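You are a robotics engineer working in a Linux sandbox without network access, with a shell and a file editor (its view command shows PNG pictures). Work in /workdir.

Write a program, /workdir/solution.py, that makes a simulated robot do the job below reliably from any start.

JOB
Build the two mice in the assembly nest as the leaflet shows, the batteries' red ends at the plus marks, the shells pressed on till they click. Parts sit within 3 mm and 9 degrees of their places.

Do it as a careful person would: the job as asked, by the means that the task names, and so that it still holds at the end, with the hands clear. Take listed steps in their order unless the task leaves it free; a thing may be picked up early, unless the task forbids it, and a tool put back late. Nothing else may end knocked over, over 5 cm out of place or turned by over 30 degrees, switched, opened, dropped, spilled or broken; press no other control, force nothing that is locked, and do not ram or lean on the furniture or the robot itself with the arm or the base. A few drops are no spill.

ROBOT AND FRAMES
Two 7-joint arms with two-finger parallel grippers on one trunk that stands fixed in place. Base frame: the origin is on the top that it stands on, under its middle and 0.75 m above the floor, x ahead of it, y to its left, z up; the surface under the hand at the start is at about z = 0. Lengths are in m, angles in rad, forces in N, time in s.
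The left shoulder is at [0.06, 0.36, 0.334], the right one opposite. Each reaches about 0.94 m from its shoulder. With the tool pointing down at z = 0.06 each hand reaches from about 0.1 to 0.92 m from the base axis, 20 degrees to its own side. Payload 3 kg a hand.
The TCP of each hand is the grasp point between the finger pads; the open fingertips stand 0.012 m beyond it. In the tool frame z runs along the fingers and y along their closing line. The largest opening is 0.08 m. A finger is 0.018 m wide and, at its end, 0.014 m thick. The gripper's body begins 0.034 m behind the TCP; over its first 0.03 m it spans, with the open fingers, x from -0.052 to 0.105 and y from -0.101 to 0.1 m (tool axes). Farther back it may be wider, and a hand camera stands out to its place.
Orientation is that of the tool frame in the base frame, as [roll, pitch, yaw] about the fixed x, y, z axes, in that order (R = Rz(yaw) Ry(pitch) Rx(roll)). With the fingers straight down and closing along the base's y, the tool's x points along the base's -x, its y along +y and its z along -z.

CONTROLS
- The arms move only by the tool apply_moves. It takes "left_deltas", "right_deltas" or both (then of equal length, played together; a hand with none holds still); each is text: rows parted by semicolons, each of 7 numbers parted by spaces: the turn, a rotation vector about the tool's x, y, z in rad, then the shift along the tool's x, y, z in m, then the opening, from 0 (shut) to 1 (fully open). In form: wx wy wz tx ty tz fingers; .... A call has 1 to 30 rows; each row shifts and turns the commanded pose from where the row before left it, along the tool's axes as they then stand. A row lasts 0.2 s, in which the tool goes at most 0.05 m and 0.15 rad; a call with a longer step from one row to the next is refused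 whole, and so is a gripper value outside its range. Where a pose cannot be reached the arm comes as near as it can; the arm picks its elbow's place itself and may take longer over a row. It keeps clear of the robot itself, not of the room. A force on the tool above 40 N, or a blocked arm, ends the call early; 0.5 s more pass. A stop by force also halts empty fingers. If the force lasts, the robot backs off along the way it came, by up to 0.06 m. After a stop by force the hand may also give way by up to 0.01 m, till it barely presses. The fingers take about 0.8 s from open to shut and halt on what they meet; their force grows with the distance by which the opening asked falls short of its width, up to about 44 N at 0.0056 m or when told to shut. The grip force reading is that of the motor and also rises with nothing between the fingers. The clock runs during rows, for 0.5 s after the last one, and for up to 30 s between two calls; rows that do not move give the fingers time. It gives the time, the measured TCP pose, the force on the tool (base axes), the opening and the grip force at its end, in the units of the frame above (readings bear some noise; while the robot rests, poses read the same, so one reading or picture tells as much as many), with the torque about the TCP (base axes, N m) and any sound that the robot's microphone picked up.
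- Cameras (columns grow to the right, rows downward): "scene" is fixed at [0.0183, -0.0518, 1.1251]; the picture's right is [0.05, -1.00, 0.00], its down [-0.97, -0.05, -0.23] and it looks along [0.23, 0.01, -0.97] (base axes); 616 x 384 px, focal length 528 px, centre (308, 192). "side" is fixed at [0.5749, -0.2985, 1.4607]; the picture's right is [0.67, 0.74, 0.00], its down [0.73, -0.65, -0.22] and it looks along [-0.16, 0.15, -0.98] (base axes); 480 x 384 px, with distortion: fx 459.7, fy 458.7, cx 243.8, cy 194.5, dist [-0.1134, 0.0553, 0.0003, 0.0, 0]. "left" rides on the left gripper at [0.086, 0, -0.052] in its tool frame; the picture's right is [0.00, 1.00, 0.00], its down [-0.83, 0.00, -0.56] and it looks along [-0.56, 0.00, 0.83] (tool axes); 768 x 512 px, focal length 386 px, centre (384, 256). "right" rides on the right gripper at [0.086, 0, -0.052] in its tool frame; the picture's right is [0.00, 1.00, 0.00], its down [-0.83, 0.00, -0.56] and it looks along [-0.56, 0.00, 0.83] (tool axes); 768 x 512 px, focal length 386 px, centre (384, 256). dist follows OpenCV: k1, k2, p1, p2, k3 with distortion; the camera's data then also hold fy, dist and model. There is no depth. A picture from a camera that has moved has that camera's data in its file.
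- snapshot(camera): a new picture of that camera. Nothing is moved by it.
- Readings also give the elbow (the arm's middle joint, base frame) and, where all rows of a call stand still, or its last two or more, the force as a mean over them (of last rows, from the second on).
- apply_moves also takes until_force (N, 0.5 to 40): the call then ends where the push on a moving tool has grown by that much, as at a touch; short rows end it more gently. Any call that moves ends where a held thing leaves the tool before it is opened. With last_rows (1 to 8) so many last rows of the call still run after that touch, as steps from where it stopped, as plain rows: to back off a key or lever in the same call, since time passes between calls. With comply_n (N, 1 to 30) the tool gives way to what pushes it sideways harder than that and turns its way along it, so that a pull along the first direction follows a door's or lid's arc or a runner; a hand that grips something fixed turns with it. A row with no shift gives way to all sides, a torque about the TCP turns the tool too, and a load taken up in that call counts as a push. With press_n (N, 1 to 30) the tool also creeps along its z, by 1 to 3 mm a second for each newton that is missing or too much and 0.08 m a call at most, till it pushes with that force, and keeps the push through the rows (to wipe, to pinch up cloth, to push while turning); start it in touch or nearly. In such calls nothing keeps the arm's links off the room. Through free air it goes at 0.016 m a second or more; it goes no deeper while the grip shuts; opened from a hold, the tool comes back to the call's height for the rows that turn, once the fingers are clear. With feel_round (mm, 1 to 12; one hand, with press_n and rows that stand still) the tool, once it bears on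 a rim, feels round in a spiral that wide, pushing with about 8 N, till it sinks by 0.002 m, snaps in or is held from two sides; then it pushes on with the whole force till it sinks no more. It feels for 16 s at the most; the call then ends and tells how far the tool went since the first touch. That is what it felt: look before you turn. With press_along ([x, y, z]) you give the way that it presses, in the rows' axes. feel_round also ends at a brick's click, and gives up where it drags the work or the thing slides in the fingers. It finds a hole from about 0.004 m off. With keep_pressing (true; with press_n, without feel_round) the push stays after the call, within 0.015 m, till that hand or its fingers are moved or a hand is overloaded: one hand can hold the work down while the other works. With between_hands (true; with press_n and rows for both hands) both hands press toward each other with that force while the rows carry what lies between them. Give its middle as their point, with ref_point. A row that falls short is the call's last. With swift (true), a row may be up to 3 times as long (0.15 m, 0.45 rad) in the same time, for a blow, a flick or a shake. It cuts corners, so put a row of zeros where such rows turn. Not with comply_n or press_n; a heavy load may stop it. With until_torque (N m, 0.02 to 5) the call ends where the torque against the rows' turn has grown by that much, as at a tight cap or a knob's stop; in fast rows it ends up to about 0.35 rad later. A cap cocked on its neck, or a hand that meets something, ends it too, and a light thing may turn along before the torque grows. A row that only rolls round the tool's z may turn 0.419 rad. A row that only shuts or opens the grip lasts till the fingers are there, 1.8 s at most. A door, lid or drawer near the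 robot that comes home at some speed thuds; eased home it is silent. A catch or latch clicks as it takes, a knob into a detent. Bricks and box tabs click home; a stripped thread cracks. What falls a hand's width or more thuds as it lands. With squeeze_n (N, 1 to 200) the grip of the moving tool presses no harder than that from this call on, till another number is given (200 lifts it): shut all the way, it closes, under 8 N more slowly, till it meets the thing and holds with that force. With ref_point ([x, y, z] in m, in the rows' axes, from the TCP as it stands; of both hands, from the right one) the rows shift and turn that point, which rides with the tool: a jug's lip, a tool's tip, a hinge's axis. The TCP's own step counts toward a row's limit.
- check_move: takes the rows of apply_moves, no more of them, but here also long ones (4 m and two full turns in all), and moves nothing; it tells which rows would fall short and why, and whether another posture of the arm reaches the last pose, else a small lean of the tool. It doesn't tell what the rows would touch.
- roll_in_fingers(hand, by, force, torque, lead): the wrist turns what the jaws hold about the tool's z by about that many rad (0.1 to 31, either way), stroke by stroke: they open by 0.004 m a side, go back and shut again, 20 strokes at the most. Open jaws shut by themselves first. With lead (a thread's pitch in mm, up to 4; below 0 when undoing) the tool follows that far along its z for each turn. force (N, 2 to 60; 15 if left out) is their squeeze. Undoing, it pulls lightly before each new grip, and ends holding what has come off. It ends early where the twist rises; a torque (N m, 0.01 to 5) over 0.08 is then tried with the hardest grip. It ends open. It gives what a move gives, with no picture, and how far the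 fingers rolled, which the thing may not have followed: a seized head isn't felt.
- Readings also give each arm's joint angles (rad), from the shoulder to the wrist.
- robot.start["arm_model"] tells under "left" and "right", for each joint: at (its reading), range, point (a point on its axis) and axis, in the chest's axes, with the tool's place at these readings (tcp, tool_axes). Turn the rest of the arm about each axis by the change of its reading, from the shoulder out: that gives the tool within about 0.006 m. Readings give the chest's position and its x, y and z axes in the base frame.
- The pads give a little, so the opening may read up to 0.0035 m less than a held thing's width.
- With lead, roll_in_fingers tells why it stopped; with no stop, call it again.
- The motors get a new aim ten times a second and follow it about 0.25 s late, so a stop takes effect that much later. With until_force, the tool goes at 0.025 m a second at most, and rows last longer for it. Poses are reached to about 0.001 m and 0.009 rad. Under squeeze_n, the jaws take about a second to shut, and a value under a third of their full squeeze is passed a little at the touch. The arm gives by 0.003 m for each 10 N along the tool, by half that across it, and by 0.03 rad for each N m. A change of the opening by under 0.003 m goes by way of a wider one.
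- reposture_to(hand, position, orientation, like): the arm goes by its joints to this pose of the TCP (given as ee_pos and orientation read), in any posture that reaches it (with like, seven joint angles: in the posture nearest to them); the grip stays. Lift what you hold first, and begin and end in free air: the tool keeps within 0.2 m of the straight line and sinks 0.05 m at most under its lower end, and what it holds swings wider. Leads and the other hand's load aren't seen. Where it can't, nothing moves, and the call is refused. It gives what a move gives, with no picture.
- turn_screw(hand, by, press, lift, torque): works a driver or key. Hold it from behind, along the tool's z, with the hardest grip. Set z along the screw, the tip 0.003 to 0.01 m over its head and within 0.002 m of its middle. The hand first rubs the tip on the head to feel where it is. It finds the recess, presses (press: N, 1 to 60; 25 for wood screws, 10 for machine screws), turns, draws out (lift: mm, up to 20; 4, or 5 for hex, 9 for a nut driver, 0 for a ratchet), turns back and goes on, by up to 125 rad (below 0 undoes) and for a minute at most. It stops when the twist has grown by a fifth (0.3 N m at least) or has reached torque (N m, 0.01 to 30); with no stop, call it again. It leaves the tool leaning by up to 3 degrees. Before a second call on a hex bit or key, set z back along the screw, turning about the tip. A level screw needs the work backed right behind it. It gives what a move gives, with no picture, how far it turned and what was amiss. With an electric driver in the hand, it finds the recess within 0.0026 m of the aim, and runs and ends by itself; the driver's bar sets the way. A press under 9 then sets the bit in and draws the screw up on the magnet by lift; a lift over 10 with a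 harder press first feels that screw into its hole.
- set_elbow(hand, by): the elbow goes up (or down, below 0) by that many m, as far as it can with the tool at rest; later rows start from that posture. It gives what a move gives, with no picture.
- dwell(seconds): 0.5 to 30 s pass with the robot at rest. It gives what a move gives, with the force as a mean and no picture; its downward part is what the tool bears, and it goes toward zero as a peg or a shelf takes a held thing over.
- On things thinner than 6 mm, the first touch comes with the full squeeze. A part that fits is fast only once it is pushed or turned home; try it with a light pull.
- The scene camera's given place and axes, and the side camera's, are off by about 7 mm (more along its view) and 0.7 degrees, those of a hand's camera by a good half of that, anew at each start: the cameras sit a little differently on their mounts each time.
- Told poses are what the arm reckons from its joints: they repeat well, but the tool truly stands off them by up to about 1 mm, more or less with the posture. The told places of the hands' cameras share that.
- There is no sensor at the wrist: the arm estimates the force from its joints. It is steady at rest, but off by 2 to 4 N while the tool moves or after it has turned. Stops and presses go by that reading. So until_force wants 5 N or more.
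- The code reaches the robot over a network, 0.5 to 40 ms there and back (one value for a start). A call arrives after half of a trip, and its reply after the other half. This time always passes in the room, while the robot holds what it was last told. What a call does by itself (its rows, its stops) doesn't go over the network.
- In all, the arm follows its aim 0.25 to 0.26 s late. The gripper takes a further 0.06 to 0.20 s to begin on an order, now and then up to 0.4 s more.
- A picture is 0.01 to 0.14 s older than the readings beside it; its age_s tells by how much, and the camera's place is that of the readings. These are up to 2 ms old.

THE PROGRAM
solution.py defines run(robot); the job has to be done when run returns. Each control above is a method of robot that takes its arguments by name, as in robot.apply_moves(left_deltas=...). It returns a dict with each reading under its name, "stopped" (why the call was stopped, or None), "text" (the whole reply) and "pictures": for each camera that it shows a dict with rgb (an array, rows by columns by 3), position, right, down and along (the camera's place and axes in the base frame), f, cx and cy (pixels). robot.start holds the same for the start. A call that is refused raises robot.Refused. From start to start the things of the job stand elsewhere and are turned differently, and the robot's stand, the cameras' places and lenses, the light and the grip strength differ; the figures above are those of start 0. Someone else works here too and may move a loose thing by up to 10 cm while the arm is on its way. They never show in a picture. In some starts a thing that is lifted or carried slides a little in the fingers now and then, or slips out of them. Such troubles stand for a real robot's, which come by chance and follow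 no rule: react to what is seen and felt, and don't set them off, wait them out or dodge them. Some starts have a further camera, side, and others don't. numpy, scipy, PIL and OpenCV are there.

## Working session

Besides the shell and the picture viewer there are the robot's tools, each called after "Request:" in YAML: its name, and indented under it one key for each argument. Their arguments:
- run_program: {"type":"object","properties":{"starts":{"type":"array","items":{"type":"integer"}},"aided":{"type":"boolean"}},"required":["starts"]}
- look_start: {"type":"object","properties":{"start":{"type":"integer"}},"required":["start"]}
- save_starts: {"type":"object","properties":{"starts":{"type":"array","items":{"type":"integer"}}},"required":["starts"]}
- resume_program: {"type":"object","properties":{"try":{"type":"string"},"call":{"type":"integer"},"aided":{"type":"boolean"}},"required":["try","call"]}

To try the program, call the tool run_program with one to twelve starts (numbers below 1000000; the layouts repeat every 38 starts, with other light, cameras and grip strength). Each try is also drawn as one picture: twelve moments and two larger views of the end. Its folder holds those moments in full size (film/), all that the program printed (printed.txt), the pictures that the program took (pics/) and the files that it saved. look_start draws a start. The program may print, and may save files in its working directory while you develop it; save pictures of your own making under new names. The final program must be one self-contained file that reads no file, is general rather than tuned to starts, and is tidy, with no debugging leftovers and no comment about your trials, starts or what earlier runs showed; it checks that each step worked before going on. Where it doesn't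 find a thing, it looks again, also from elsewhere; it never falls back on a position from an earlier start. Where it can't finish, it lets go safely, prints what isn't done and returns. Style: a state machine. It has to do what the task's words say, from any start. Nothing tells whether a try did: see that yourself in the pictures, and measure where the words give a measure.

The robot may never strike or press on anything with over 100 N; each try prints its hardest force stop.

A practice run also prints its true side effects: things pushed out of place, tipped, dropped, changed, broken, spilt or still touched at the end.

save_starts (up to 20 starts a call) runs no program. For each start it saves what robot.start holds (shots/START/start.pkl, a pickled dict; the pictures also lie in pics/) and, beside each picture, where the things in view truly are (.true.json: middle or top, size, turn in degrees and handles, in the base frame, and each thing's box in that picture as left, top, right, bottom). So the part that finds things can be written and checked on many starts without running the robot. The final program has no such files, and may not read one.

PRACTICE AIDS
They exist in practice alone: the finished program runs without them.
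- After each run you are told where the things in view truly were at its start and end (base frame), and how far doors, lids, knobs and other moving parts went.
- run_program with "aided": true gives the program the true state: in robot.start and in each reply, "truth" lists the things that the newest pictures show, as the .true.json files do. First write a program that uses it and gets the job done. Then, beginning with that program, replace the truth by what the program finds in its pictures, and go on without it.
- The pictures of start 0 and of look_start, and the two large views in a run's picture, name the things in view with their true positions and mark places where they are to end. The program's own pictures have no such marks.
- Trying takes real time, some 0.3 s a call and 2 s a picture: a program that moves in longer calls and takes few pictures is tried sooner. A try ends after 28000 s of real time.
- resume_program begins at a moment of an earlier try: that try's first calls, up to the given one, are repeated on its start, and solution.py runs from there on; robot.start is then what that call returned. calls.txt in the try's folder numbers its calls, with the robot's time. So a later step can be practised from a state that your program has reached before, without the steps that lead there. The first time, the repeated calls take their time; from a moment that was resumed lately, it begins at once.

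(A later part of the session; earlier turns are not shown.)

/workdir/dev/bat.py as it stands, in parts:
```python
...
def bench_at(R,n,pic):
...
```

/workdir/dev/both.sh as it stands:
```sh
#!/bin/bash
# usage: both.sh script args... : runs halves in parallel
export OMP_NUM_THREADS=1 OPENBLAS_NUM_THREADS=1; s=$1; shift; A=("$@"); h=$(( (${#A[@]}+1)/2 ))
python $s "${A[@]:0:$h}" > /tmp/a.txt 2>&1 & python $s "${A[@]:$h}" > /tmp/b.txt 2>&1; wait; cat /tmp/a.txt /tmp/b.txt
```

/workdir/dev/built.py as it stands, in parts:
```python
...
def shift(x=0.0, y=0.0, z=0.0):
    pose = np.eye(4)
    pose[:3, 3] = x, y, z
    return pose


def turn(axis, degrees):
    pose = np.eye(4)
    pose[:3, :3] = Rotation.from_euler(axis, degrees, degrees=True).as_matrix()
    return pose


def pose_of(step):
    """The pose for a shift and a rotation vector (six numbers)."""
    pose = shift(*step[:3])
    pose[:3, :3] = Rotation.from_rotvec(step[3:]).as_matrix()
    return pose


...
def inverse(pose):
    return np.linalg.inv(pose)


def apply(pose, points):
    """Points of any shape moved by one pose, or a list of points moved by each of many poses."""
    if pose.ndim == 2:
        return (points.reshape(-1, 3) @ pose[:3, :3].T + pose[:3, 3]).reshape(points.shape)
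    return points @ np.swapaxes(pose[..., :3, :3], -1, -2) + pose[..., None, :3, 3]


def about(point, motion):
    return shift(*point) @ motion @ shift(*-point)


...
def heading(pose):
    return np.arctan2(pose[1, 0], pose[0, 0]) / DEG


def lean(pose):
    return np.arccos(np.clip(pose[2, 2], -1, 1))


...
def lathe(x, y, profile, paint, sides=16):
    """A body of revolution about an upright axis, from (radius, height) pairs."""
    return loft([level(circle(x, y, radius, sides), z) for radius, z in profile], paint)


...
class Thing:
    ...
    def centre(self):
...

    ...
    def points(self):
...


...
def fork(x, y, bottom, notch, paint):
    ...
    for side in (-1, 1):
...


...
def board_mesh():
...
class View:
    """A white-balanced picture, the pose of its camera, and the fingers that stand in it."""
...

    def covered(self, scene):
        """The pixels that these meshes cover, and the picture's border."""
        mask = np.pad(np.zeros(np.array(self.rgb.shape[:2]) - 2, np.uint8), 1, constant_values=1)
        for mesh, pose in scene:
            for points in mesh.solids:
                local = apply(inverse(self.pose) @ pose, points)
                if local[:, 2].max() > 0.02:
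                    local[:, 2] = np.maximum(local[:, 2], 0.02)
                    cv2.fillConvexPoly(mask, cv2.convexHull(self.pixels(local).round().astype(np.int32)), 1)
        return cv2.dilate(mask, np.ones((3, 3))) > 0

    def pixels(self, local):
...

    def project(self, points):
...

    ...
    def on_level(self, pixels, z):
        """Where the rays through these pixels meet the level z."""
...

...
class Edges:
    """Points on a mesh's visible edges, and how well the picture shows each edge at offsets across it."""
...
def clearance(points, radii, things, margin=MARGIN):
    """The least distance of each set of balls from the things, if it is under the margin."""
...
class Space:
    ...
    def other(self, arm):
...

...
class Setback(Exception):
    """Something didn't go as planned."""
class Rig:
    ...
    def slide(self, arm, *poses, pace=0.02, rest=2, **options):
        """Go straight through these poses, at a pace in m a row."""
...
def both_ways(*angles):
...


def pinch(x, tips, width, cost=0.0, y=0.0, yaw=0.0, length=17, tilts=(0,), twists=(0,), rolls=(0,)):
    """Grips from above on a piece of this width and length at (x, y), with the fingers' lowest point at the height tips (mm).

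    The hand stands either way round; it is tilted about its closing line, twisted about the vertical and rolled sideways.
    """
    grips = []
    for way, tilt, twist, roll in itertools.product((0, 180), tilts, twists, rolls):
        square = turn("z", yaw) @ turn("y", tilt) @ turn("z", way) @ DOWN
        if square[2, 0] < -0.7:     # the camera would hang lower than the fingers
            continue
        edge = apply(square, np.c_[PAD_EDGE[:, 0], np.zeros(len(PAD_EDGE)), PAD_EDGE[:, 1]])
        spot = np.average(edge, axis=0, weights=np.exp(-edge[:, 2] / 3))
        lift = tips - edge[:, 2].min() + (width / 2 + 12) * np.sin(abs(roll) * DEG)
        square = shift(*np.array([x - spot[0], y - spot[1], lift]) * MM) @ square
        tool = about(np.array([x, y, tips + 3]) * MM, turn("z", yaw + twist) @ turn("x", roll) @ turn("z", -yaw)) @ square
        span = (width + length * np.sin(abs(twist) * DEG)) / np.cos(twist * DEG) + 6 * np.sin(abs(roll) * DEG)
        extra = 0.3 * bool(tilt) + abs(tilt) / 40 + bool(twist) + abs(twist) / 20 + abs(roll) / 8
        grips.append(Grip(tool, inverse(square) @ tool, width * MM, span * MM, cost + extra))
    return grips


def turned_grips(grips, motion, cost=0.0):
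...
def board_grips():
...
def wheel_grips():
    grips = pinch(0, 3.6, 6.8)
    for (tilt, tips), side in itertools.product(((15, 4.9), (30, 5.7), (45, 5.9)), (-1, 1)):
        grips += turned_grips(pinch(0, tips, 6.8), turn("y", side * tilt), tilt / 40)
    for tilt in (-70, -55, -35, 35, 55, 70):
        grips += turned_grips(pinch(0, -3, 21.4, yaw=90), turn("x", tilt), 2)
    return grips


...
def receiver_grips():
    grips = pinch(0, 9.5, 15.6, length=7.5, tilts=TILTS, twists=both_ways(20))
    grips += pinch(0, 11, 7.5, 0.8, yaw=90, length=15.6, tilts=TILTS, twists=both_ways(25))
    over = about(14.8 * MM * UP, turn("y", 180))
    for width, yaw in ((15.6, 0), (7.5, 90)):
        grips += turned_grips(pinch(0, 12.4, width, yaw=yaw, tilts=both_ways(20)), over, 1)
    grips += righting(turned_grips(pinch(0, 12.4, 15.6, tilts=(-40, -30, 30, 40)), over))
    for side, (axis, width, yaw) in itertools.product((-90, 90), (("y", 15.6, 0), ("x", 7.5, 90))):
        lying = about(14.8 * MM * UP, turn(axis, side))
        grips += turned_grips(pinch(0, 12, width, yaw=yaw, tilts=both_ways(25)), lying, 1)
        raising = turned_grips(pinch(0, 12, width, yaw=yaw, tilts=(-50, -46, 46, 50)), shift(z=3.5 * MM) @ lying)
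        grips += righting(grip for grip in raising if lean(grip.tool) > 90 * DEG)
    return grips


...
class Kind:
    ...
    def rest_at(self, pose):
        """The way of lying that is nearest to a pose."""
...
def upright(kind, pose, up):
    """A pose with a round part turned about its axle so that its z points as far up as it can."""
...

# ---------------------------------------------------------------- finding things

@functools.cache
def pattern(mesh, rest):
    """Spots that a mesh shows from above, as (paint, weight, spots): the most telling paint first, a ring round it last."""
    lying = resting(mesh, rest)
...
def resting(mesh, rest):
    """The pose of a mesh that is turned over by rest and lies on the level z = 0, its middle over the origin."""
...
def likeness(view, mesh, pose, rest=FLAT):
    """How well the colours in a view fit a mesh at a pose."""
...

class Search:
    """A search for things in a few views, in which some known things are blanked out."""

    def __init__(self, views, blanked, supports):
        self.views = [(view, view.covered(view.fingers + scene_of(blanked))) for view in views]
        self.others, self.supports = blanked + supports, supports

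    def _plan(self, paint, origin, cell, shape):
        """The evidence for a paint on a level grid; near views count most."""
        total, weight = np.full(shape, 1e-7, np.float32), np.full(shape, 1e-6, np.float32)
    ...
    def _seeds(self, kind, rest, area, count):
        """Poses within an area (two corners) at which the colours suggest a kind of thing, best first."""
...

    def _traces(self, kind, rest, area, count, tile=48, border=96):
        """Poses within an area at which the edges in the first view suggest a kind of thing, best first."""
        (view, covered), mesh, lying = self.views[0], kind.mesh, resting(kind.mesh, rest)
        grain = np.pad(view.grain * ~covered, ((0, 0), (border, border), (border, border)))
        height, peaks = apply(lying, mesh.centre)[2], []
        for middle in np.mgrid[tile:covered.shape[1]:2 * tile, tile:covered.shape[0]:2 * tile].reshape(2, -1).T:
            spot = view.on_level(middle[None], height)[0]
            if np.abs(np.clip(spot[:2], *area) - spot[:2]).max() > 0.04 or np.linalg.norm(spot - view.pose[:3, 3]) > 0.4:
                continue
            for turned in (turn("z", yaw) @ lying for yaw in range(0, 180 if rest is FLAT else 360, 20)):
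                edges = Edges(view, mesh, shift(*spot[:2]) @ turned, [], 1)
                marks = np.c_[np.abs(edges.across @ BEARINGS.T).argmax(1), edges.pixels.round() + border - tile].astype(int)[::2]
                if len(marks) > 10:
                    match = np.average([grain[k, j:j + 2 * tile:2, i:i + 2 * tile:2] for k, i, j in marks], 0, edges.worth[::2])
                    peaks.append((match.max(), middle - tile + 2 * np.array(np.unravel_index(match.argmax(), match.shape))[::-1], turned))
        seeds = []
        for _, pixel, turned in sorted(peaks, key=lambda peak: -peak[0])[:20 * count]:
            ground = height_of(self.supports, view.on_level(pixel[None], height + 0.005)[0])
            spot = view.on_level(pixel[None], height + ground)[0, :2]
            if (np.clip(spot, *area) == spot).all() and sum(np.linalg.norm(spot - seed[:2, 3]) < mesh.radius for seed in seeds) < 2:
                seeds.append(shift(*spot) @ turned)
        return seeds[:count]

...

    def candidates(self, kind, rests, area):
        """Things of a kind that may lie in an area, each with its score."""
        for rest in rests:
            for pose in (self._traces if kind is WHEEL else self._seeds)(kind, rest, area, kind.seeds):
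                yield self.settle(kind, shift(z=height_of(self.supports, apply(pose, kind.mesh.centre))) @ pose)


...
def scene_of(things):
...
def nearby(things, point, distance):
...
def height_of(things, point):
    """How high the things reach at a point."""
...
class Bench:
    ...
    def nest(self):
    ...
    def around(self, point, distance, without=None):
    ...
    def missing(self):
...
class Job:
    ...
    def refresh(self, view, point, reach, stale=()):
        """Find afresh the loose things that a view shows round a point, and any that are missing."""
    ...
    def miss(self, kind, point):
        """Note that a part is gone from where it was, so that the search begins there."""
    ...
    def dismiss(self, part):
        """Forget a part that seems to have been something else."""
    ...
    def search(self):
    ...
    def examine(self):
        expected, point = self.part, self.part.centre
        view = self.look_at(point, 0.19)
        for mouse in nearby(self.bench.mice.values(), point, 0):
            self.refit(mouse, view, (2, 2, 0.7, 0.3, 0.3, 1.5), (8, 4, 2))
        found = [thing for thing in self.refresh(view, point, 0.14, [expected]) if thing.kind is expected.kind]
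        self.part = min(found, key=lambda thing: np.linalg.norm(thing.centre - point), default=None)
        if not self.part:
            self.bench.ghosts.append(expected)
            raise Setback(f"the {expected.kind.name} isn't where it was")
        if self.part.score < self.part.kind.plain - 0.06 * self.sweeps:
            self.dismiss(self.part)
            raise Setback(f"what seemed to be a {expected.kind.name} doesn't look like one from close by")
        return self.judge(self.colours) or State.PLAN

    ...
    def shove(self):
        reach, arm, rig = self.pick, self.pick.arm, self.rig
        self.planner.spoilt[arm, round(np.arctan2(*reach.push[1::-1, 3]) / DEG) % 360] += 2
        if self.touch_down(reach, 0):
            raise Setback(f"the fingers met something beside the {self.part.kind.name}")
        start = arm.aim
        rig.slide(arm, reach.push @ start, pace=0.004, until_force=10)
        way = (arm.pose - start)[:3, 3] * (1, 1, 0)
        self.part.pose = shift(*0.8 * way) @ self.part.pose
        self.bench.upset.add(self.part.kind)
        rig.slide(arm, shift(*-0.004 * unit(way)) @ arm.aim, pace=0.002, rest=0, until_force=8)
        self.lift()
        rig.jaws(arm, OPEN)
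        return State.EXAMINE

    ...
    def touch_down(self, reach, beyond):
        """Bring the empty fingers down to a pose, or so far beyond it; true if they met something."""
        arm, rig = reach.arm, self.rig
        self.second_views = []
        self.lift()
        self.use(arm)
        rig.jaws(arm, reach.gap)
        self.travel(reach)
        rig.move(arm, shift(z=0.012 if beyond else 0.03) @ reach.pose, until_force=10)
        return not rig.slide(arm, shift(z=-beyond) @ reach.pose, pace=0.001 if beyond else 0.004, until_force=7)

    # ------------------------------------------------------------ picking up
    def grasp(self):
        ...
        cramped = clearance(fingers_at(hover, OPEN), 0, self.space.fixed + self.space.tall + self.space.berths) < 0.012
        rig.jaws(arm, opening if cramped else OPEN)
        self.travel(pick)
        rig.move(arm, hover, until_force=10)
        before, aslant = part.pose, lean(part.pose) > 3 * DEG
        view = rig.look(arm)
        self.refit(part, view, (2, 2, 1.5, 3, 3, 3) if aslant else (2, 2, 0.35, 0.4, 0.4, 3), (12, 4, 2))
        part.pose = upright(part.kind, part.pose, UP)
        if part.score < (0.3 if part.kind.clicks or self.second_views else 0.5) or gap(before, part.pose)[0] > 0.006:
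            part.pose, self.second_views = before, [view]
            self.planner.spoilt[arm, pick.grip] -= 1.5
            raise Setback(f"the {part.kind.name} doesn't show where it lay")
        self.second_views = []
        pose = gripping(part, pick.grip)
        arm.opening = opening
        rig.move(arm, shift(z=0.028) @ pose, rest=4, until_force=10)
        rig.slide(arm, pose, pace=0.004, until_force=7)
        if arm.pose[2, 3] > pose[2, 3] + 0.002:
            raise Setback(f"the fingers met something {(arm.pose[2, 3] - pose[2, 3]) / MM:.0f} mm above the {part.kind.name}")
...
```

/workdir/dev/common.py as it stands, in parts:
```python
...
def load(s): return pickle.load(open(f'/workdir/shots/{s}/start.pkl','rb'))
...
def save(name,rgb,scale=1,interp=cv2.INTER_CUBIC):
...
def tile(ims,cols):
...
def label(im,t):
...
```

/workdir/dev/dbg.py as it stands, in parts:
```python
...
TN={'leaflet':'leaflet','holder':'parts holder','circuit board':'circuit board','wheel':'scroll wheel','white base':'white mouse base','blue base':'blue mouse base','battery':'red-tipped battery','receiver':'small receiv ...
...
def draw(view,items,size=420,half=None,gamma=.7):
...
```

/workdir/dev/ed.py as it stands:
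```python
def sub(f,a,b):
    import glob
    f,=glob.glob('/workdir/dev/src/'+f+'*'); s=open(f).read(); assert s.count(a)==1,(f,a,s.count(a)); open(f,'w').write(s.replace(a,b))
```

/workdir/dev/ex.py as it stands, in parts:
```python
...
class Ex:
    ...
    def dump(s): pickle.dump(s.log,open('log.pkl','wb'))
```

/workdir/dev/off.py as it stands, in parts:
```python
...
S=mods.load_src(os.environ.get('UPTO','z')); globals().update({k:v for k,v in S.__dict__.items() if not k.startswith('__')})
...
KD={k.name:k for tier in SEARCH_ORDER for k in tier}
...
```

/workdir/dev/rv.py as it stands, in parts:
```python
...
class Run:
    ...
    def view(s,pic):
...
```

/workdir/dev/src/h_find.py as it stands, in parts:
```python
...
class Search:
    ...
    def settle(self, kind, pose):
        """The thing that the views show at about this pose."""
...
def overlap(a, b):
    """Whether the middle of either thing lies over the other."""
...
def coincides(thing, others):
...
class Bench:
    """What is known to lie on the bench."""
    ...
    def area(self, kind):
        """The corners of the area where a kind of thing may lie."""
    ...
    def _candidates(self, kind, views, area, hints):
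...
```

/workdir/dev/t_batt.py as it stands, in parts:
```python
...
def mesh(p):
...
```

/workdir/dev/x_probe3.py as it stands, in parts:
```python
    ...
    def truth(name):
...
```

View /workdir/v/rv.png

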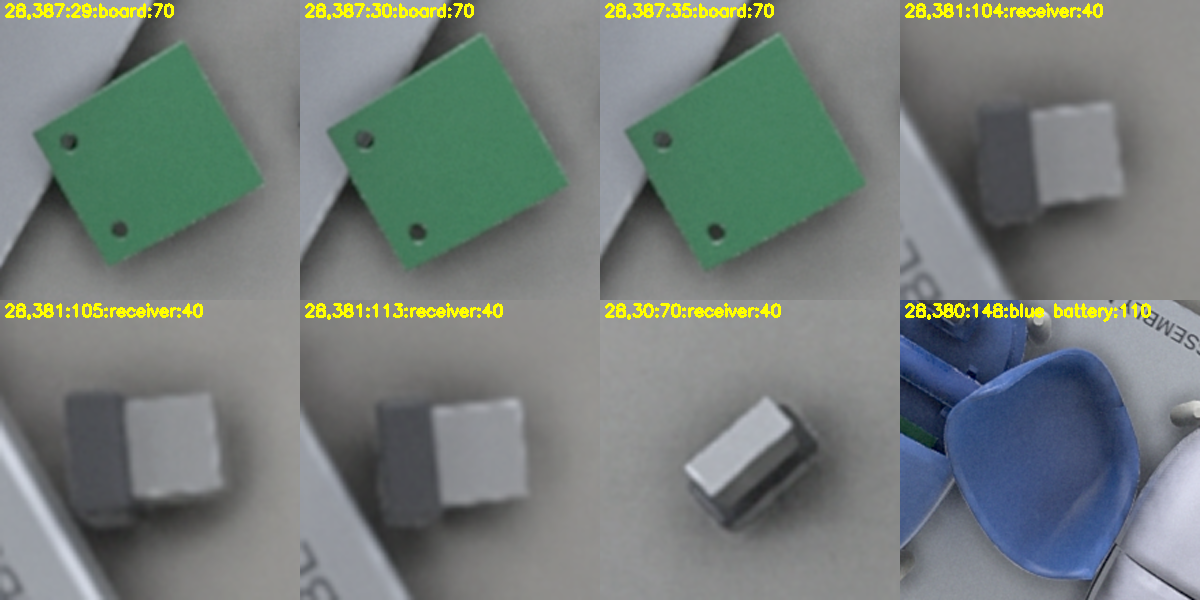

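```bash
cd /workdir/dev; cat > e1.py <<'E'
from ed import sub
# a. touch_down
sub('j_','''        return not rig.slide(arm, shift(z=-beyond) @ reach.pose, pace=0.001 if beyond else 0.004, until_force=7)
''','''        rig.slide(arm, shift(z=-beyond) @ reach.pose, pace=0.001 if beyond else 0.004, until_force=7)
''')
sub('j_','''"""Bring the empty fingers down to a pose, or so far beyond it; true if they met something."""''','''"""Bring the empty fingers down by feel to a pose, or so far beyond it."""''')
sub('j_','''        if self.touch_down(reach, 0):
''','''        self.touch_down(reach, 0)
        if arm.pose[2, 3] > reach.pose[2, 3] + 0.002:
''')
# b. examine
sub('j_','''        self.part = min(found, key=lambda thing: np.linalg.norm(thing.centre - point), default=None)
        if not self.part:
            self.bench.ghosts.append(expected)
            raise Setback(f"the {expected.kind.name} isn't where it was")
        if self.part.score < self.part.kind.plain - 0.06 * self.sweeps:
            self.dismiss(self.part)
            raise Setback(f"what seemed to be a {expected.kind.name} doesn't look like one from close by")
''','''        found = [thing for thing in found if np.linalg.norm(thing.centre - point) < 0.02 + kind.mesh.radius]
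        self.part = max(found, key=lambda thing: thing.score, default=None)
        if kind in self.bench.upset and self.bench.missing()[kind] + len(found):
            self.part = self.bench.reconsider(self.part, kind, point, [view] + self.second_views)
        if not self.part:
            self.bench.ghosts.append(expected)
            raise Setback(f"the {kind.name} isn't where it was")
        if self.part.score < kind.plain - 0.06 * self.sweeps:
            self.dismiss(self.part)
            raise Setback(f"what seemed to be a {kind.name} doesn't look like one from close by")
''')
sub('j_','''        expected, point = self.part, self.part.centre
''','''        expected, kind, point = self.part, self.part.kind, self.part.centre
''')
sub('j_','''[expected]) if thing.kind is expected.kind]''','''[expected]) if thing.kind is kind]''')
# d. hover check
sub('j_','''        if part.score < (0.3 if part.kind.clicks or self.second_views else 0.5) or gap(before, part.pose)[0] > 0.006:
            part.pose, self.second_views = before, [view]
''','''        if part.score < (0.3 if part.kind.clicks else 0.42 if self.second_views else 0.5) or gap(before, part.pose)[0] > 0.006:
            if self.second_views and part.kind in self.bench.upset:
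                self.dismiss(part)
            part.pose, self.second_views = before, [view]
''')
# e. receiver grips
sub('g_','''def pinch(x, tips, width, cost=0.0, y=0.0, yaw=0.0, length=17, tilts=(0,), twists=(0,), rolls=(0,)):
    """Grips from above on a piece of this width and length at (x, y), with the fingers' lowest point at the height tips (mm).

    The hand stands either way round; it is tilted about its closing line, twisted about the vertical and rolled sideways.
''','''def pinch(x, tips, width, cost=0.0, y=0.0, yaw=0.0, length=17, bite=3, tilts=(0,), twists=(0,), rolls=(0,)):
    """Grips from above on a piece of this width and length at (x, y), with the fingers' lowest point at the height tips (mm).

    The hand stands either way round; it is tilted about its closing line, twisted about the vertical and rolled sideways.
    The pads' lowest stretch, about as high as bite, is centred on the piece.
''')
sub('g_','np.exp(-edge[:, 2] / 3))','np.exp(-edge[:, 2] / bite))')
sub('g_','''    grips = pinch(0, 9.5, 15.6, length=7.5, tilts=TILTS, twists=both_ways(20))
    grips += pinch(0, 11, 7.5, 0.8, yaw=90, length=15.6, tilts=TILTS, twists=both_ways(25))
''','''    grips = pinch(0, 9.5, 15.6, tilts=TILTS) + pinch(0, 9.5, 7.5, 0.8, yaw=90, bite=8, tilts=TILTS)
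    grips += pinch(0, 6, 15.6, length=7.5, bite=30, tilts=TILTS, twists=(-20, -10, 10, 20))
    grips += pinch(0, 5, 7.5, 0.8, yaw=90, length=15.6, bite=30, tilts=TILTS, twists=(-25, -12, 12, 25))
''')
sub('g_','for tilt in (-70, -55, -35, 35, 55, 70):','for tilt in both_ways(35, 55, 70):')
# c. cradle; tumble
sub('h_','''    def _traces(self, kind, rest, area, count, tile=48, border=96):
        """Poses within an area at which the edges in the first view suggest a kind of thing, best first."""
        (view, covered), mesh, lying = self.views[0], kind.mesh, resting(kind.mesh, rest)
        grain = np.pad(view.grain * ~covered, ((0, 0), (border, border), (border, border)))
''','''    def _traces(self, kind, rest, area, count, tile=48):
        """Poses within an area at which the edges in the first view suggest a kind of thing, best first."""
        (view, covered), mesh, lying = self.views[0], kind.mesh, resting(kind.mesh, rest)
        match = matcher(view, covered, mesh, tile, 2)
''')
sub('h_','''                edges = Edges(view, mesh, shift(*spot[:2]) @ turned, [], 1)
                marks = np.c_[np.abs(edges.across @ BEARINGS.T).argmax(1), edges.pixels.round() + border - tile].astype(int)[::2]
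                if len(marks) > 10:
                    match = np.average([grain[k, j:j + 2 * tile:2, i:i + 2 * tile:2] for k, i, j in marks], 0, edges.worth[::2])
                    peaks.append((match.max(), middle - tile + 2 * np.array(np.unravel_index(match.argmax(), match.shape))[::-1], turned))
''','''                peaks.append((*match(shift(*spot[:2]) @ turned), turned))
''')
sub('h_','''class Search:
''','''def matcher(view, covered, mesh, span, stride):
    """A function that slides a mesh's edges over a view, by span pixels each way; it gives the best match and the middle's pixel."""
    grain = np.pad(view.grain * ~covered, ((0, 0), (span, span), (span, span)))

    def match(pose):
        edges = Edges(view, mesh, pose, [], 1)
        marks = np.c_[np.abs(edges.across @ BEARINGS.T).argmax(1), edges.pixels.round()].astype(int)[::stride]
        if len(marks) <= 10:
            return -1, view.middle
        sums = np.average([grain[k, j:j + 2 * span:stride, i:i + 2 * span:stride] for k, i, j in marks], 0, edges.worth[::stride])
        moved_by = stride * np.array(np.unravel_index(sums.argmax(), sums.shape))[::-1] - span
        return sums.max(), view.project(apply(pose, mesh.centre)) + moved_by
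    return match


class Search:
''')
sub('h_','''    def candidates(self, kind, rests, area):
''','''    def tumbled(self, kind, centre):
        """The thing that the views show best at about this point, however it is turned."""
        (view, _), mesh = self.views[0], kind.mesh
        eye, others, views = view.pose[:3, 3], nearby(self.others, centre, mesh.radius), [view for view, _ in self.views]
        size = view.focal * mesh.radius / np.linalg.norm(centre - eye)
        small = view.scaled(COARSE / size)
        match, peaks = matcher(small, small.covered(view.fingers), mesh, COARSE // 2, 1), []
        for vector in Rotation.random(TURNS, random_state=0).as_rotvec():
            turned = pose_of(np.r_[0, 0, 0, vector]) @ shift(*-mesh.centre)
            peaks.append((*match(shift(*centre) @ turned), turned))
        found = []
        for _, pixel, turned in sorted(peaks, key=lambda peak: -peak[0])[:40]:
            spots = np.vstack([small.on_level(pixel[None], z) for z in np.arange(0.09, 0, -MM)])
            free = clearance(apply(turned, mesh.points[::len(mesh.points) // 60 + 1]) + spots[:, None], 0, others + [TABLE], MM) > -0.5 * MM
            seed = shift(*spots[np.argmin(np.r_[free[1:], False])]) @ turned
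            pose, score = fit(mesh, seed, views, scene_of(others), (8, 8, 3, 10, 10, 10), (int(size / 4) + 1, 4, 2))
            found.append(Thing(mesh, upright(kind, pose, UP), kind, score + likeness(view, mesh, pose, kind.rest_at(pose))))
        return max(found, key=lambda thing: thing.score)

    def candidates(self, kind, rests, area):
''')
sub('h_','''# ---------------------------------------------------------------- finding things
''','''# ---------------------------------------------------------------- finding things

TURNS, COARSE = 2000, 14    # a thing that lies anyhow is tried in so many turns, in a picture where its radius is so many pixels

''')
sub('c_','''    def covered(self, scene):
''','''    def scaled(self, factor):
        rgb = cv2.resize(self.rgb, None, fx=factor, fy=factor, interpolation=cv2.INTER_AREA)
        return View(rgb, factor * np.r_[self.focal, self.middle + 0.5], self.pose, self.fingers)

    def covered(self, scene):
''')
E
python e1.py; cat > t_tum.py <<'E'
"""tumble search on recorded pictures: RUN,START:pic:kindword"""
from bat import *
S.TURNS=int(os.environ.get('TURNS',S.TURNS)); S.COARSE=int(os.environ.get('COARSE',S.COARSE)); ims=[]
for a in sys.argv[1:]:
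    r,pic,word=a.split(':'); R=Run(r); pic=int(pic); v=R.view(pic); rig,b=bench_at(R,int(r.split(',')[1]),pic); k=next(k for n,k in KD.items() if word.replace('_',' ') in n)
    mid=v.on_level(v.middle[None],0)[0]; u=min((u for u in R.truth(pic) if u['name']==TN[k.name]),key=lambda u:np.linalg.norm(u['centre']-mid))
    F=[Thing(k.mesh,f[4],k) for f in R.fits if f[0]==pic and f[2]==k.name and f[3] is None and np.linalg.norm(apply(f[4],k.mesh.centre)[:2]-u['centre'][:2])<.04]
    c=F[0].centre if F else np.array(u['centre'])+.003
    others=[t for t in b.around(c,.1) if t.kind is not k or t in b.mice.values()]; t0=time.time()
    t=Search([v],others,[]).tumbled(k,c)
    print(a,'%.0fs score %.2f'%(time.time()-t0,t.score),'seed off',((c-u['centre'])*1e3).round(),'err',((t.centre-u['centre'])*1e3).round(1),'tilt',u['tilt'],round(lean(t.pose)/DEG),flush=True)
    ims.append(label(draw(v,[(k.mesh,t.pose,scene_of(others))],300),a))
pickle.dump(ims,open('/tmp/tum_%s.pkl'%sys.argv[1],'wb'))
E
rm -f /tmp/tum_*; ./both.sh t_tum.py 28,387:30:board 28,381:105:receiver 28,30:70:receiver 28,380:148:blue_battery 28,380:148:white_button 28,30:83:receiver
```

```text
28,387:30:board 14s score 1.01 seed off [ 5. -1. 15.] err [ 0.1 -0.2 -1.8] tilt 163 163
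28,381:105:receiver 9s score 0.92 seed off [ 7. 14. 11.] err [ 7.3 10.  12.9] tilt 90 29
28,30:70:receiver 7s score 1.02 seed off [ 6. -1.  0.] err [-1.1 -2.3  0.9] tilt 180 26
28,380:148:blue_battery 18s score 0.84 seed off [-0. -1. -2.] err [ 7.5 -2.2 11.7] tilt 127 63
28,380:148:white_button 19s score 0.78 seed off [3. 3. 3.] err [-12.9 -21.7  34.4] tilt 0 80
28,30:83:receiver 8s score 0.63 seed off [3. 3. 3.] err [ 1.9 10.  13.9] tilt 0 36
```

```bash
cd /workdir/dev; grep -n "def tumbled" -A 22 src/h_find.py | cut -c1-170; grep -n "reconsider" src/*.py | cut -c1-160
python - <<'E'
from off import *
import glob
save('rv',tile(sum((pickle.load(open(f,'rb')) for f in sorted(glob.glob('/tmp/tum_*.pkl'))),[]),3))
E
```

```text
169:    def tumbled(self, kind, centre):
170-        """The thing that the views show best at about this point, however it is turned."""
171-        (view, _), mesh = self.views[0], kind.mesh
172-        eye, others, views = view.pose[:3, 3], nearby(self.others, centre, mesh.radius), [view for view, _ in self.views]
173-        size = view.focal * mesh.radius / np.linalg.norm(centre - eye)
174-        small = view.scaled(COARSE / size)
175-        match, peaks = matcher(small, small.covered(view.fingers), mesh, COARSE // 2, 1), []
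176-        for vector in Rotation.random(TURNS, random_state=0).as_rotvec():
177-            turned = pose_of(np.r_[0, 0, 0, vector]) @ shift(*-mesh.centre)
178-            peaks.append((*match(shift(*centre) @ turned), turned))
179-        found = []
180-        for _, pixel, turned in sorted(peaks, key=lambda peak: -peak[0])[:40]:
181-            spots = np.vstack([small.on_level(pixel[None], z) for z in np.arange(0.09, 0, -MM)])
182-            free = clearance(apply(turned, mesh.points[::len(mesh.points) // 60 + 1]) + spots[:, None], 0, others + [TABLE], MM) > -0.5 * MM
183-            seed = shift(*spots[np.argmin(np.r_[free[1:], False])]) @ turned
184-            pose, score = fit(mesh, seed, views, scene_of(others), (8, 8, 3, 10, 10, 10), (int(size / 4) + 1, 4, 2))
185-            found.append(Thing(mesh, upright(kind, pose, UP), kind, score + likeness(view, mesh, pose, kind.rest_at(pose))))
186-        return max(found, key=lambda thing: thing.score)
187-
188-    def candidates(self, kind, rests, area):
189-        """Things of a kind that may lie in an area, each with its score."""
190-        for rest in rests:
191-            for pose in (self._traces if kind is WHEEL else self._seeds)(kind, rest, area, kind.seeds):
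src/j_job.py:182:            self.part = self.bench.reconsider(self.part, kind, point, [view] + self.second_views)
```

View /workdir/v/rv.png

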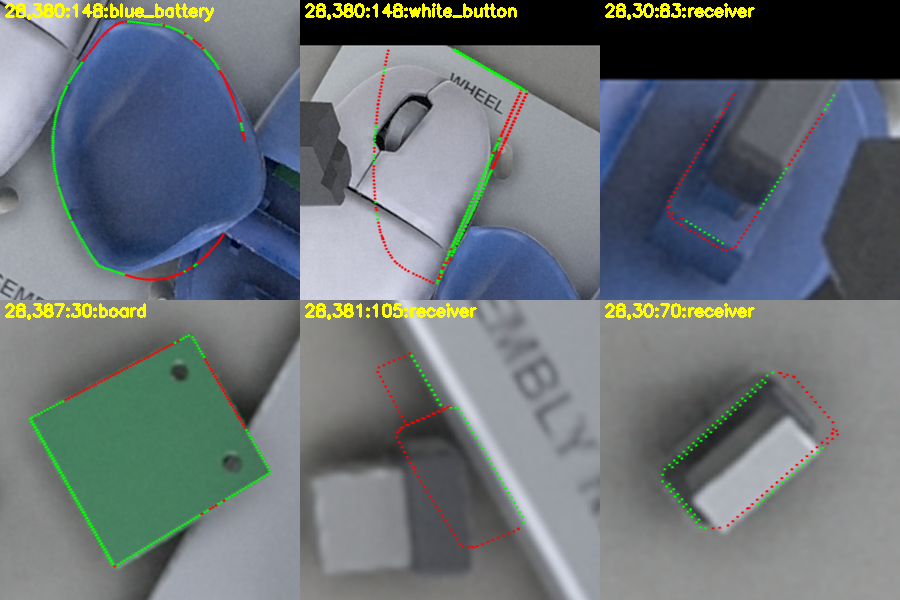

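```bash
cd /workdir/dev; cp src_bak5/h_find.py src_bak5/c_vision.py src/; rm t_tum.py t_clash.py; cat > e1.py <<'E'
from ed import sub
sub('j_','''        found = [thing for thing in self.refresh(view, point, 0.14, [expected]) if thing.kind is kind]
        found = [thing for thing in found if np.linalg.norm(thing.centre - point) < 0.02 + kind.mesh.radius]
        self.part = max(found, key=lambda thing: thing.score, default=None)
        if kind in self.bench.upset and self.bench.missing()[kind] + len(found):
            self.part = self.bench.reconsider(self.part, kind, point, [view] + self.second_views)
        if not self.part:
            self.bench.ghosts.append(expected)
            raise Setback(f"the {kind.name} isn't where it was")
''','''        found = [thing for thing in self.refresh(view, point, 0.14, [expected]) if thing.kind is kind]
        self.part = min(found, key=lambda thing: np.linalg.norm(thing.centre - point), default=None)
        if not self.part:
            self.bench.ghosts.append(expected)
            raise Setback(f"the {kind.name} isn't where it was")
        if np.linalg.norm(self.part.centre - point) > 0.04:
            raise Setback(f"the {kind.name} seems to lie elsewhere")
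''')
sub('h_','''        found = [search.settle(kind, pose) for pose in guesses] + list(search.candidates(kind, rests, area))
        ghosts = [ghost for ghost in self.ghosts if ghost.kind is kind]
        found = [search.settle(kind, pose) for pose in hints] + [thing for thing in found if not coincides(thing, ghosts)]
        if kind is RECEIVER:    # the cap of a lying one looks like a standing one, and its plug much like the table
            lying = [thing for thing in found if kind.rest_at(thing.pose) is not FLAT and thing.score > kind.least]
            return [thing for thing in found
                    if thing in lying or not any(overlap(thing, other) and other.score > thing.score - 0.38 for other in lying)]
        return found
''','''        guessed = [search.settle(kind, pose) for pose in guesses]
        areas = [area] + [hint.centre[:2] + [(-0.025,), (0.025,)] for hint in hints if kind in self.upset]
        found = guessed + [thing for area in areas for thing in search.candidates(kind, rests, area)]
        ghosts = [ghost for ghost in self.ghosts if ghost.kind is kind]
        found = [search.settle(kind, hint.pose) for hint in hints] + [thing for thing in found if not coincides(thing, ghosts)]
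        if kind is RECEIVER:    # the cap of a lying one looks like a standing one, and its plug much like the table
            return favour(found, [thing for thing in found if abs(thing.pose[2, 2]) < 0.5], 0.38)
        if kind is BOARD:       # its underside has few edges, which are easily matched
            return favour(found, [thing for thing in found if thing.pose[2, 2] > 0], 0.2)
        return favour(found, guessed, 0.15) if kind is WHEEL else found
''')
sub('h_','hints = [thing.pose for thing in stale if thing.kind is kind]','hints = [thing for thing in stale if thing.kind is kind]')
sub('h_','''def lies_over(''','''def favour(things, likelier, margin):
    """The things, without those that don't score better by a margin than a likelier one in the same place."""
    return [thing for thing in things if thing in likelier or not any(
        overlap(thing, other) and other.score > max(other.kind.least, thing.score - margin) for other in likelier)]


def lies_over(''')
sub('b_','''        solids += fork(7.95, side * 5.6, 1.4, 13, "cream")
''','''        solids += fork(7.95, side * 5.6, 1.4, 13, "cream") + lathe(-13.2, side * 11.5, [(1.9, -0.05), (1.9, 0.5)], "hole", 10)
''')
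sub('g_','''    return grips + pinch(7.95, 5.5, 10, 1, yaw=90)''','''    for angle in both_ways(*range(88, 180, 6))[1:]:     # for one that lies upside down
        grips += turned_grips(pinch(12.9, -1.5, 35.7), about(np.array([12.9, 0, 4]) * MM, turn("y", angle)), abs(angle) / 50 - 0.6)
    return grips + pinch(7.95, 5.5, 10, 1, yaw=90)''')
sub('g_','''BOARD = Kind("circuit board", board_mesh(), 2, plain=0.9, perches=True, grips=board_grips(), seat=shift(0.0192, 0, 0.0105), squeeze=25)''',
'''BOARD = Kind("circuit board", board_mesh(), 2, plain=0.9, falls=(("y", -148), ("y", 180)), perches=True, grips=board_grips(),
             seat=shift(0.0192, 0, 0.0105), squeeze=25)''')
E
python e1.py; cat > t_up.py <<'E'
"""candidates for an upset kind in recorded pictures: RUN,START:pic:kindword"""
from bat import *
ims=[]
for a in sys.argv[1:]:
    r,pic,word=a.split(':'); R=Run(r); pic=int(pic); v=R.view(pic); rig,b=bench_at(R,int(r.split(',')[1]),pic); k=next(k for n,k in KD.items() if word.replace('_',' ') in n)
    mid=v.on_level(v.middle[None],0)[0]; u=min((u for u in R.truth(pic) if u['name']==TN[k.name]),key=lambda u:np.linalg.norm(u['centre']-mid))
    H=[Thing(k.mesh,f[4],k) for f in R.fits if f[0]==pic and f[2]==k.name and f[3] is None and np.linalg.norm(apply(f[4],k.mesh.centre)[:2]-u['centre'][:2])<.04][:1]
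    b.things=[t for t in b.things if t.kind is not k]; b.upset.add(k); t0=time.time(); keep=S.favour; S.favour=lambda t,l,m:t
    F=b._candidates(k,[v],np.clip(b.area(k),mid[:2]-.14,mid[:2]+.14),H); S.favour=keep
    F=sorted((t for t in F if np.linalg.norm(t.centre[:2]-u['centre'][:2])<.025),key=lambda t:-t.score); by={}
    for t in F: by.setdefault(k.rest_at(t.pose),t)
    print(a,'%.0fs tilt'%(time.time()-t0),u['tilt'],'|',' '.join('%s%d: %.2f err%.0f lean%.0f;'%(*q,t.score,np.linalg.norm(t.centre-u['centre'])*1e3,lean(t.pose)/DEG) for q,t in by.items()),flush=True)
    if F: ims.append(label(draw(v,[(k.mesh,F[0].pose,[])],300),a))
pickle.dump(ims,open('/tmp/tum_%s.pkl'%sys.argv[1],'wb'))
E
rm -f /tmp/tum_*; ./both.sh t_up.py 28,387:30:board 28,387:29:board 28,381:105:receiver 28,381:104:receiver 28,30:70:receiver 28,30:68:receiver 28,33:34:board 28,33:33:board 27,21:8:board 25,2:25:board 28,381:58:wheel 28,30:72:receiver; python - <<'E'
from off import *
import glob
save('rv',tile(sum((pickle.load(open(f,'rb')) for f in sorted(glob.glob('/tmp/tum_*.pkl'))),[]),4))
E
```

```text
28,387:30:board 14s tilt 163 | y180: 1.32 err3 lean172; y-148: 1.24 err0 lean162; y0: 0.70 err16 lean18;
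28,387:29:board 14s tilt 163 | y180: 1.37 err1 lean164; y-148: 1.00 err4 lean146; y0: 0.71 err14 lean23;
28,381:105:receiver 22s tilt 90 | y0: 1.28 err13 lean22; x90: 0.94 err22 lean95; y90: 0.92 err12 lean112; y180: 0.83 err14 lean162;
28,381:104:receiver 12s tilt 90 | y0: 1.22 err12 lean4; y90: 0.95 err5 lean87; y180: 0.76 err8 lean179;
28,30:70:receiver 9s tilt 180 | y180: 1.27 err1 lean179; y0: 1.12 err6 lean0; y90: 0.87 err6 lean90; x90: 0.86 err4 lean90;
28,30:68:receiver 11s tilt 0 | y0: 1.55 err1 lean0; y90: 0.78 err10 lean89; y180: 0.76 err4 lean178; x90: 0.72 err1 lean91;
28,33:34:board 1s tilt 0 | y0: 1.41 err1 lean0; y180: 1.03 err3 lean178; y-148: 0.99 err7 lean155;
28,33:33:board 1s tilt 0 | y0: 1.33 err1 lean0; y180: 1.03 err2 lean178; y-148: 1.00 err6 lean149;
27,21:8:board 11s tilt 10 | y0: 1.24 err1 lean10; y180: 0.88 err5 lean179; y-148: 0.79 err5 lean147;
25,2:25:board 12s tilt 18 | y0: 1.15 err0 lean18; y-148: 0.79 err8 lean153; y180: 0.74 err7 lean157;
28,381:58:wheel 8s tilt 9 | y0: 1.10 err1 lean0; x55: 0.27 err1 lean56;
28,30:72:receiver 3s tilt 180 | y180: 1.35 err4 lean179; x90: 0.67 err1 lean90; y90: 0.60 err12 lean90;
```

```bash
cd /workdir/dev; cat > /tmp/q.py <<'E'
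import sys; sys.path.insert(0,'/workdir/dev')
from bat import *
R=Run('28,381'); ims=[]
for pic in (104,105):
    v=R.view(pic); rig,b=bench_at(R,381,pic); c=np.array([.271,.085,.0038]); sup=b.of(NEST,HOLDER)+list(b.mice.values()); s=Search([v],[],sup)
    print(apply(inverse(b.nest.pose),c)*1e3)
    best=max((s.settle(RECEIVER,shift(*c[:2])@turn('z',y)@resting(RECEIVER.mesh,('y',90))) for y in range(0,360,20)),key=lambda t:t.score)
    print('true',best.score,likeness(v,best.mesh,best.pose,('y',90)),(best.centre-c)*1e3,heading(best.pose@turn('y',-90))); ims.append(draw(v,[(best.mesh,best.pose,scene_of(sup))],300,40))
    for p in s._seeds(RECEIVER,('y',90),c[:2]+[(-.025,),(.025,)],7): t=s.settle(RECEIVER,shift(z=height_of(sup,apply(p,RECEIVER.mesh.centre)))@p); print('  seed',(apply(p,RECEIVER.mesh.centre)-c)*1e3,heading(p@turn('y',-90)).round(),height_of(sup,apply(p,RECEIVER.mesh.centre)),t.score)
    F=max(s.candidates(RECEIVER,[FLAT],c[:2]+[(-.025,),(.025,)]),key=lambda t:t.score); ims.append(draw(v,[(F.mesh,F.pose,scene_of(sup))],300,40)); print(F.score,likeness(v,F.mesh,F.pose),F.centre*1e3)
save('rv',tile(ims,4))
E
python /tmp/q.py
```

```text
[-95.1   -4.34   4.15]
true 0.9626114402153726 0.36648205 [ 0.21  0.42 -0.07] -23.100994551736463
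  seed [13.   -5.   -0.04] 160.0 0 0.8324148155779172
  seed [ 3.    1.   -0.04] 0.0 0 0.929958233448116
  seed [15.    5.   -0.04] -140.0 0 0.5898512752828993
  seed [15.   11.   -0.04] 160.0 0 0.6919929892063301
  seed [15.    9.   -0.04] -140.0 0 0.5605287730763536
  seed [ 5.    9.   -0.04] -20.0 0 0.6166356669506248
  seed [ 17.   -19.    -0.04] 180.0 0.007620068752627218 0.7955343730038573
  seed [-1.    1.   -0.04] 0.0 0 0.9348959731791253
  seed [-1.    3.   -0.04] 60.0 0 0.6583789088666337
  seed [17.   25.   -0.04] 180.0 0.00771301620098519 0.5405474442462622
  seed [ 5.   25.   -0.04] 0.0 0 0.49483011667696647
  seed [ -1.   -13.    -0.04] 80.0 0 0.2440894507080974
1.1496264363695925 0.7173266 [276.79  85.14  14.74]
[-95.1   -4.34   4.15]
true 0.8848602437092585 0.37052512 [ 0.01  0.16 -0.04] -20.551911073496484
  seed [13.   -5.   -0.04] 160.0 0 0.9216282522790282
  seed [15.    7.   -0.04] -140.0 0 0.6556039078940619
  seed [ 3.    3.   -0.04] 0.0 0 0.7221762789779509
  seed [15.    9.   -0.04] 160.0 0 0.7622302111374282
  seed [15.    9.   -0.04] -140.0 0 0.664524501410157
  seed [-1.    3.   -0.04] 60.0 0 0.6404559929253882
  seed [-1.    1.   -0.04] 0.0 0 0.8767850264798864
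  seed [-7.   15.   -0.04] -60.0 0 0.3123266686034707
  seed [ 1.   17.   -0.04] -60.0 0 0.43671841570606074
  seed [17.   23.   -0.04] 180.0 0.007708791316968888 0.7276345241876613
  seed [ 17.   -19.    -0.04] 180.0 0.007620068752627218 0.6083601720819164
  seed [ -1.   -13.    -0.04] 40.0 0 0.3804309451347623
  seed [ -1.   -11.    -0.04] 100.0 0 0.25085258020486445
1.2901009252783484 0.7690908 [276.08  90.39  14.54]
```

View /workdir/v/rv.png

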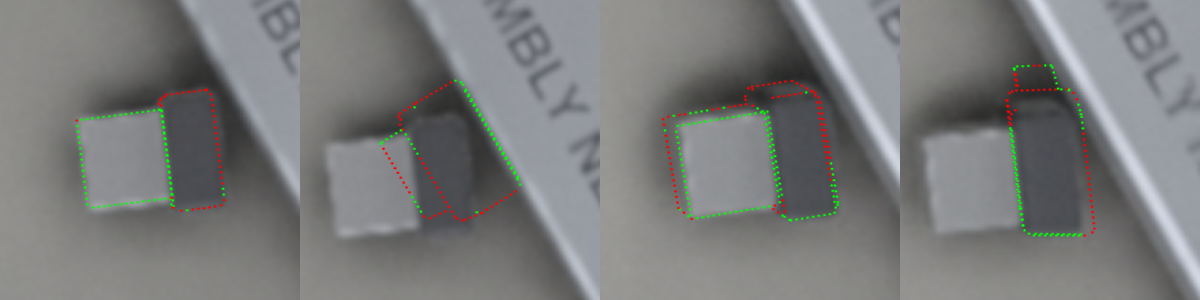

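```bash
cd /workdir/dev; cat > e1.py <<'E'
from ed import sub
sub('h_','not (kind is WHEEL and rest is FLAT) and','not (kind in (WHEEL, RECEIVER) and rest is FLAT) and')
sub('h_','''        self.upset = set()          # kinds that have fallen or been moved, and may lie anyhow
''','''        self.upset = set()          # kinds that have fallen or been moved, and may lie anyhow
''')
sub('j_','if self.part.score < kind.plain - 0.06 * self.sweeps:','if self.part.score < kind.plain - 0.1 * self.sweeps:')
sub('j_','''        self.miss(part.kind, part.centre)

    def search''','''        self.miss(part.kind, part.centre)
        self.setbacks -= 0.6

    def search''')
E
python e1.py; cat t_fall.py t_plan.py | cut -c1-260; export OMP_NUM_THREADS=1; ./both.sh t_fall.py 0,board,0 3,board,1 5,board,0 8,board,1 | cut -c1-300
```

```text
"""dry run of the planner on fallen parts: n,kindword,restindex[,seed]"""
from off import *
def test(n,word,ri,seed=0):
    rig,b=found(n); P=Planner(rig.space,b); out=[]; t0=time.time(); R=np.random.default_rng(seed+100*n)
    for a in rig.arms: a.joints=a.rest
    part=None
    for step in STEPS:
        for c,k in step.items():
            p=b.of(k)[0]
            if word in k.name and c=='blue': part=p; break
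            b.things.remove(p); b.built.append(p)
            if c in b.mice: m=b.mice[c]; m.mesh=m.mesh.joined(p.mesh,k.seat)
            else: p.pose=b.nest.pose@k.seat; b.mice[c]=replace(p)
        if part: break
    kind=part.kind; rest=(kind.rests+kind.falls)[ri]; start=part.centre
    for _ in range(200):
        f=R.uniform(0,1); spot=(f*start+(1-f)*b.nest.centre)[:2]+R.normal(size=2)*0.02
        part.pose=shift(*spot)@turn('z',R.uniform(0,360))@resting(part.mesh,rest)
        if clearance(part.points+2*MM*UP,0,b.around(part.centre,.1,part)+rig.space.fixed)>.002: break
    out.append('at %s'%(part.centre*1e3).round())
    for _ in range(6):
        pick=P.fetch(part,['blue'])
        if not pick:
            o=P.remedy(part,['blue'])
            if isinstance(o,Reach): out.append('SHOVE'); part.pose=o.push@part.pose; continue
            out.append('STUCK %s'%(o and o.kind.name)); break
        a=pick.arm; a.load=part; a.grip=pick.grip.held; d=P.destination(pick,['blue']); a.load=None
        out.append('%s g%.1f c%.1f tilt%.0f/%.0f'%(a.name[0],pick.grip.cost,pick.cost,180-lean(pick.pose)/DEG,180-lean(d.pose)/DEG))
        if d.colour: out.append('SEATED'); break
        part.pose=d.target; P.spoilt[kind]+=3
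        if d.host: out.append('->holder'); continue
        slant,rest=max([*zip(kind.rests,kind.rests),*kind.topples,*zip(kind.falls,kind.falls)],key=lambda sr:max(turn(*sr[0])[2,:3]@(part.pose@t)[2,:3] for t in kind.twins))
        twin=max(kind.twins,key=lambda t:turn(*slant)[2,:3]@(part.pose@t)[2,:3])
        part.pose=part.pose@twin@inverse(resting(part.mesh,slant))@resting(part.mesh,rest)
        out.append('->%s%s drop%.0f;'%(slant,'' if slant==rest else rest,d.drop*1e3))
    print(n,kind.name,ri,'%.0fs'%(time.time()-t0),' '.join(out),flush=True)
for a in sys.argv[1:]:
    n,w,*r=a.split(','); test(int(n),w,*map(int,r))
"""dry run of the planner on found layouts"""
from off import *
def gi(p,kind): return kind.grips.index(p.grip)
def dry(n):
    rig,b=found(n); P=Planner(rig.space,b); out=[]; cases=[]; t0=time.time()
    for a in rig.arms: a.joints=a.rest
    def move(part,colours,depth=0):
        for _ in range(7):
            o=P.burden(part)
            if o: out.append('burden'); move(o,(),depth+1); continue
            pick=P.fetch(part,colours)
            if not pick:
                o=P.remedy(part,colours) if depth<2 else None
                if isinstance(o,Reach): out.append('SHOVE %s %s gap%.0f tilt%.0f c%.1f'%(part.kind.name,(o.push[:2,3]*1e3).round(),o.gap*1e3,180-lean(o.pose)/DEG,o.cost)); part.pose=o.push@part.pose; continue
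                if not o: raise Setback('STUCK %s at %s'%(part.kind.name,part.centre.round(3)))
                out.append('blocker'); move(o,(),depth+1); continue
            a=pick.arm; a.load=part; a.grip=pick.grip.held; d=P.destination(pick,colours); a.load=None
            cases.append((n,a.name,pick.joints,d.joints,a.grip,part.kind.name,pick.grip.width,d.colour,pick.cost))
            nm=''.join(w[:3] for w in part.kind.name.split())
            if pick.grip.cost>2.4 or pick.cost>11 or os.environ.get('V'): out.append('%s%s:%s g%.1f c%.1f'%('' if d.colour else '~',nm,a.name[0],pick.grip.cost,pick.cost))
            part.pose=d.place if d.host is None else d.host.pose@d.place
            if d.colour:
                b.things.remove(part); b.built.append(part); P.spoilt.clear()
                if d.colour in b.mice: m=b.mice[d.colour]; m.mesh=m.mesh.joined(part.mesh,d.place)
                else: b.mice[d.colour]=part
                return d.colour
            P.spoilt[part.kind]+=3
            if not colours: return
        raise Setback('LOOP '+part.kind.name)
    try:
        for p in [p for p in b.parts if lies_over(p,b.nest) and p.kind not in BASES.values()]: out.append('nest'); move(p,())
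        for step in STEPS:
            pend=list(COLOURS)
            while pend:
                C=[(p,[c for c in pend if step[c] is p.kind]) for p in b.of(*[step[c] for c in pend])]
                C=[(f.cost if (f:=P.fetch(p,c)) else 99,p,c) for p,c in C]; _,p,c=min(C,key=lambda t:t[0])
                pend.remove(move(p,c))
    except Setback as e: out.append(str(e))
    os.makedirs('/workdir/cases',exist_ok=True); pickle.dump(cases,open(f'/workdir/cases/{n}.pkl','wb'))
    print(n,'%.0fs'%(time.time()-t0),' '.join(out),flush=True)
if __name__=='__main__':
    for n in map(int,sys.argv[1:]): dry(n)
0 circuit board 0 0s at [444. 197.   9.] l g0.0 c0.2 tilt0/0 SEATED
3 circuit board 1 5s at [178. 231.   6.] r g1.8 c9.1 tilt30/64 ->('y', -54)('y', 0) drop0; l g0.0 c0.5 tilt0/0 SEATED
5 circuit board 0 1s at [179. 251.   9.] r g0.9 c7.5 tilt25/25 ->('y', 0) drop0; r g0.0 c0.4 tilt0/0 SEATED
8 circuit board 1 39s at [186. -26.   6.] l g2.4 c26.6 tilt0/0 ->('y', -148) drop0; r g2.4 c29.5 tilt0/0 ->('y', -148) drop0; r g2.4 c32.5 tilt0/0 ->('y', -148) drop0; r g2.4 c35.5 tilt0/0 ->('y', -148) drop0; r g2.4 c38.5 tilt0/0 ->('y', -148) drop0; r g2.4 c41.5 tilt0/0 ->('y', -148) drop0;
```

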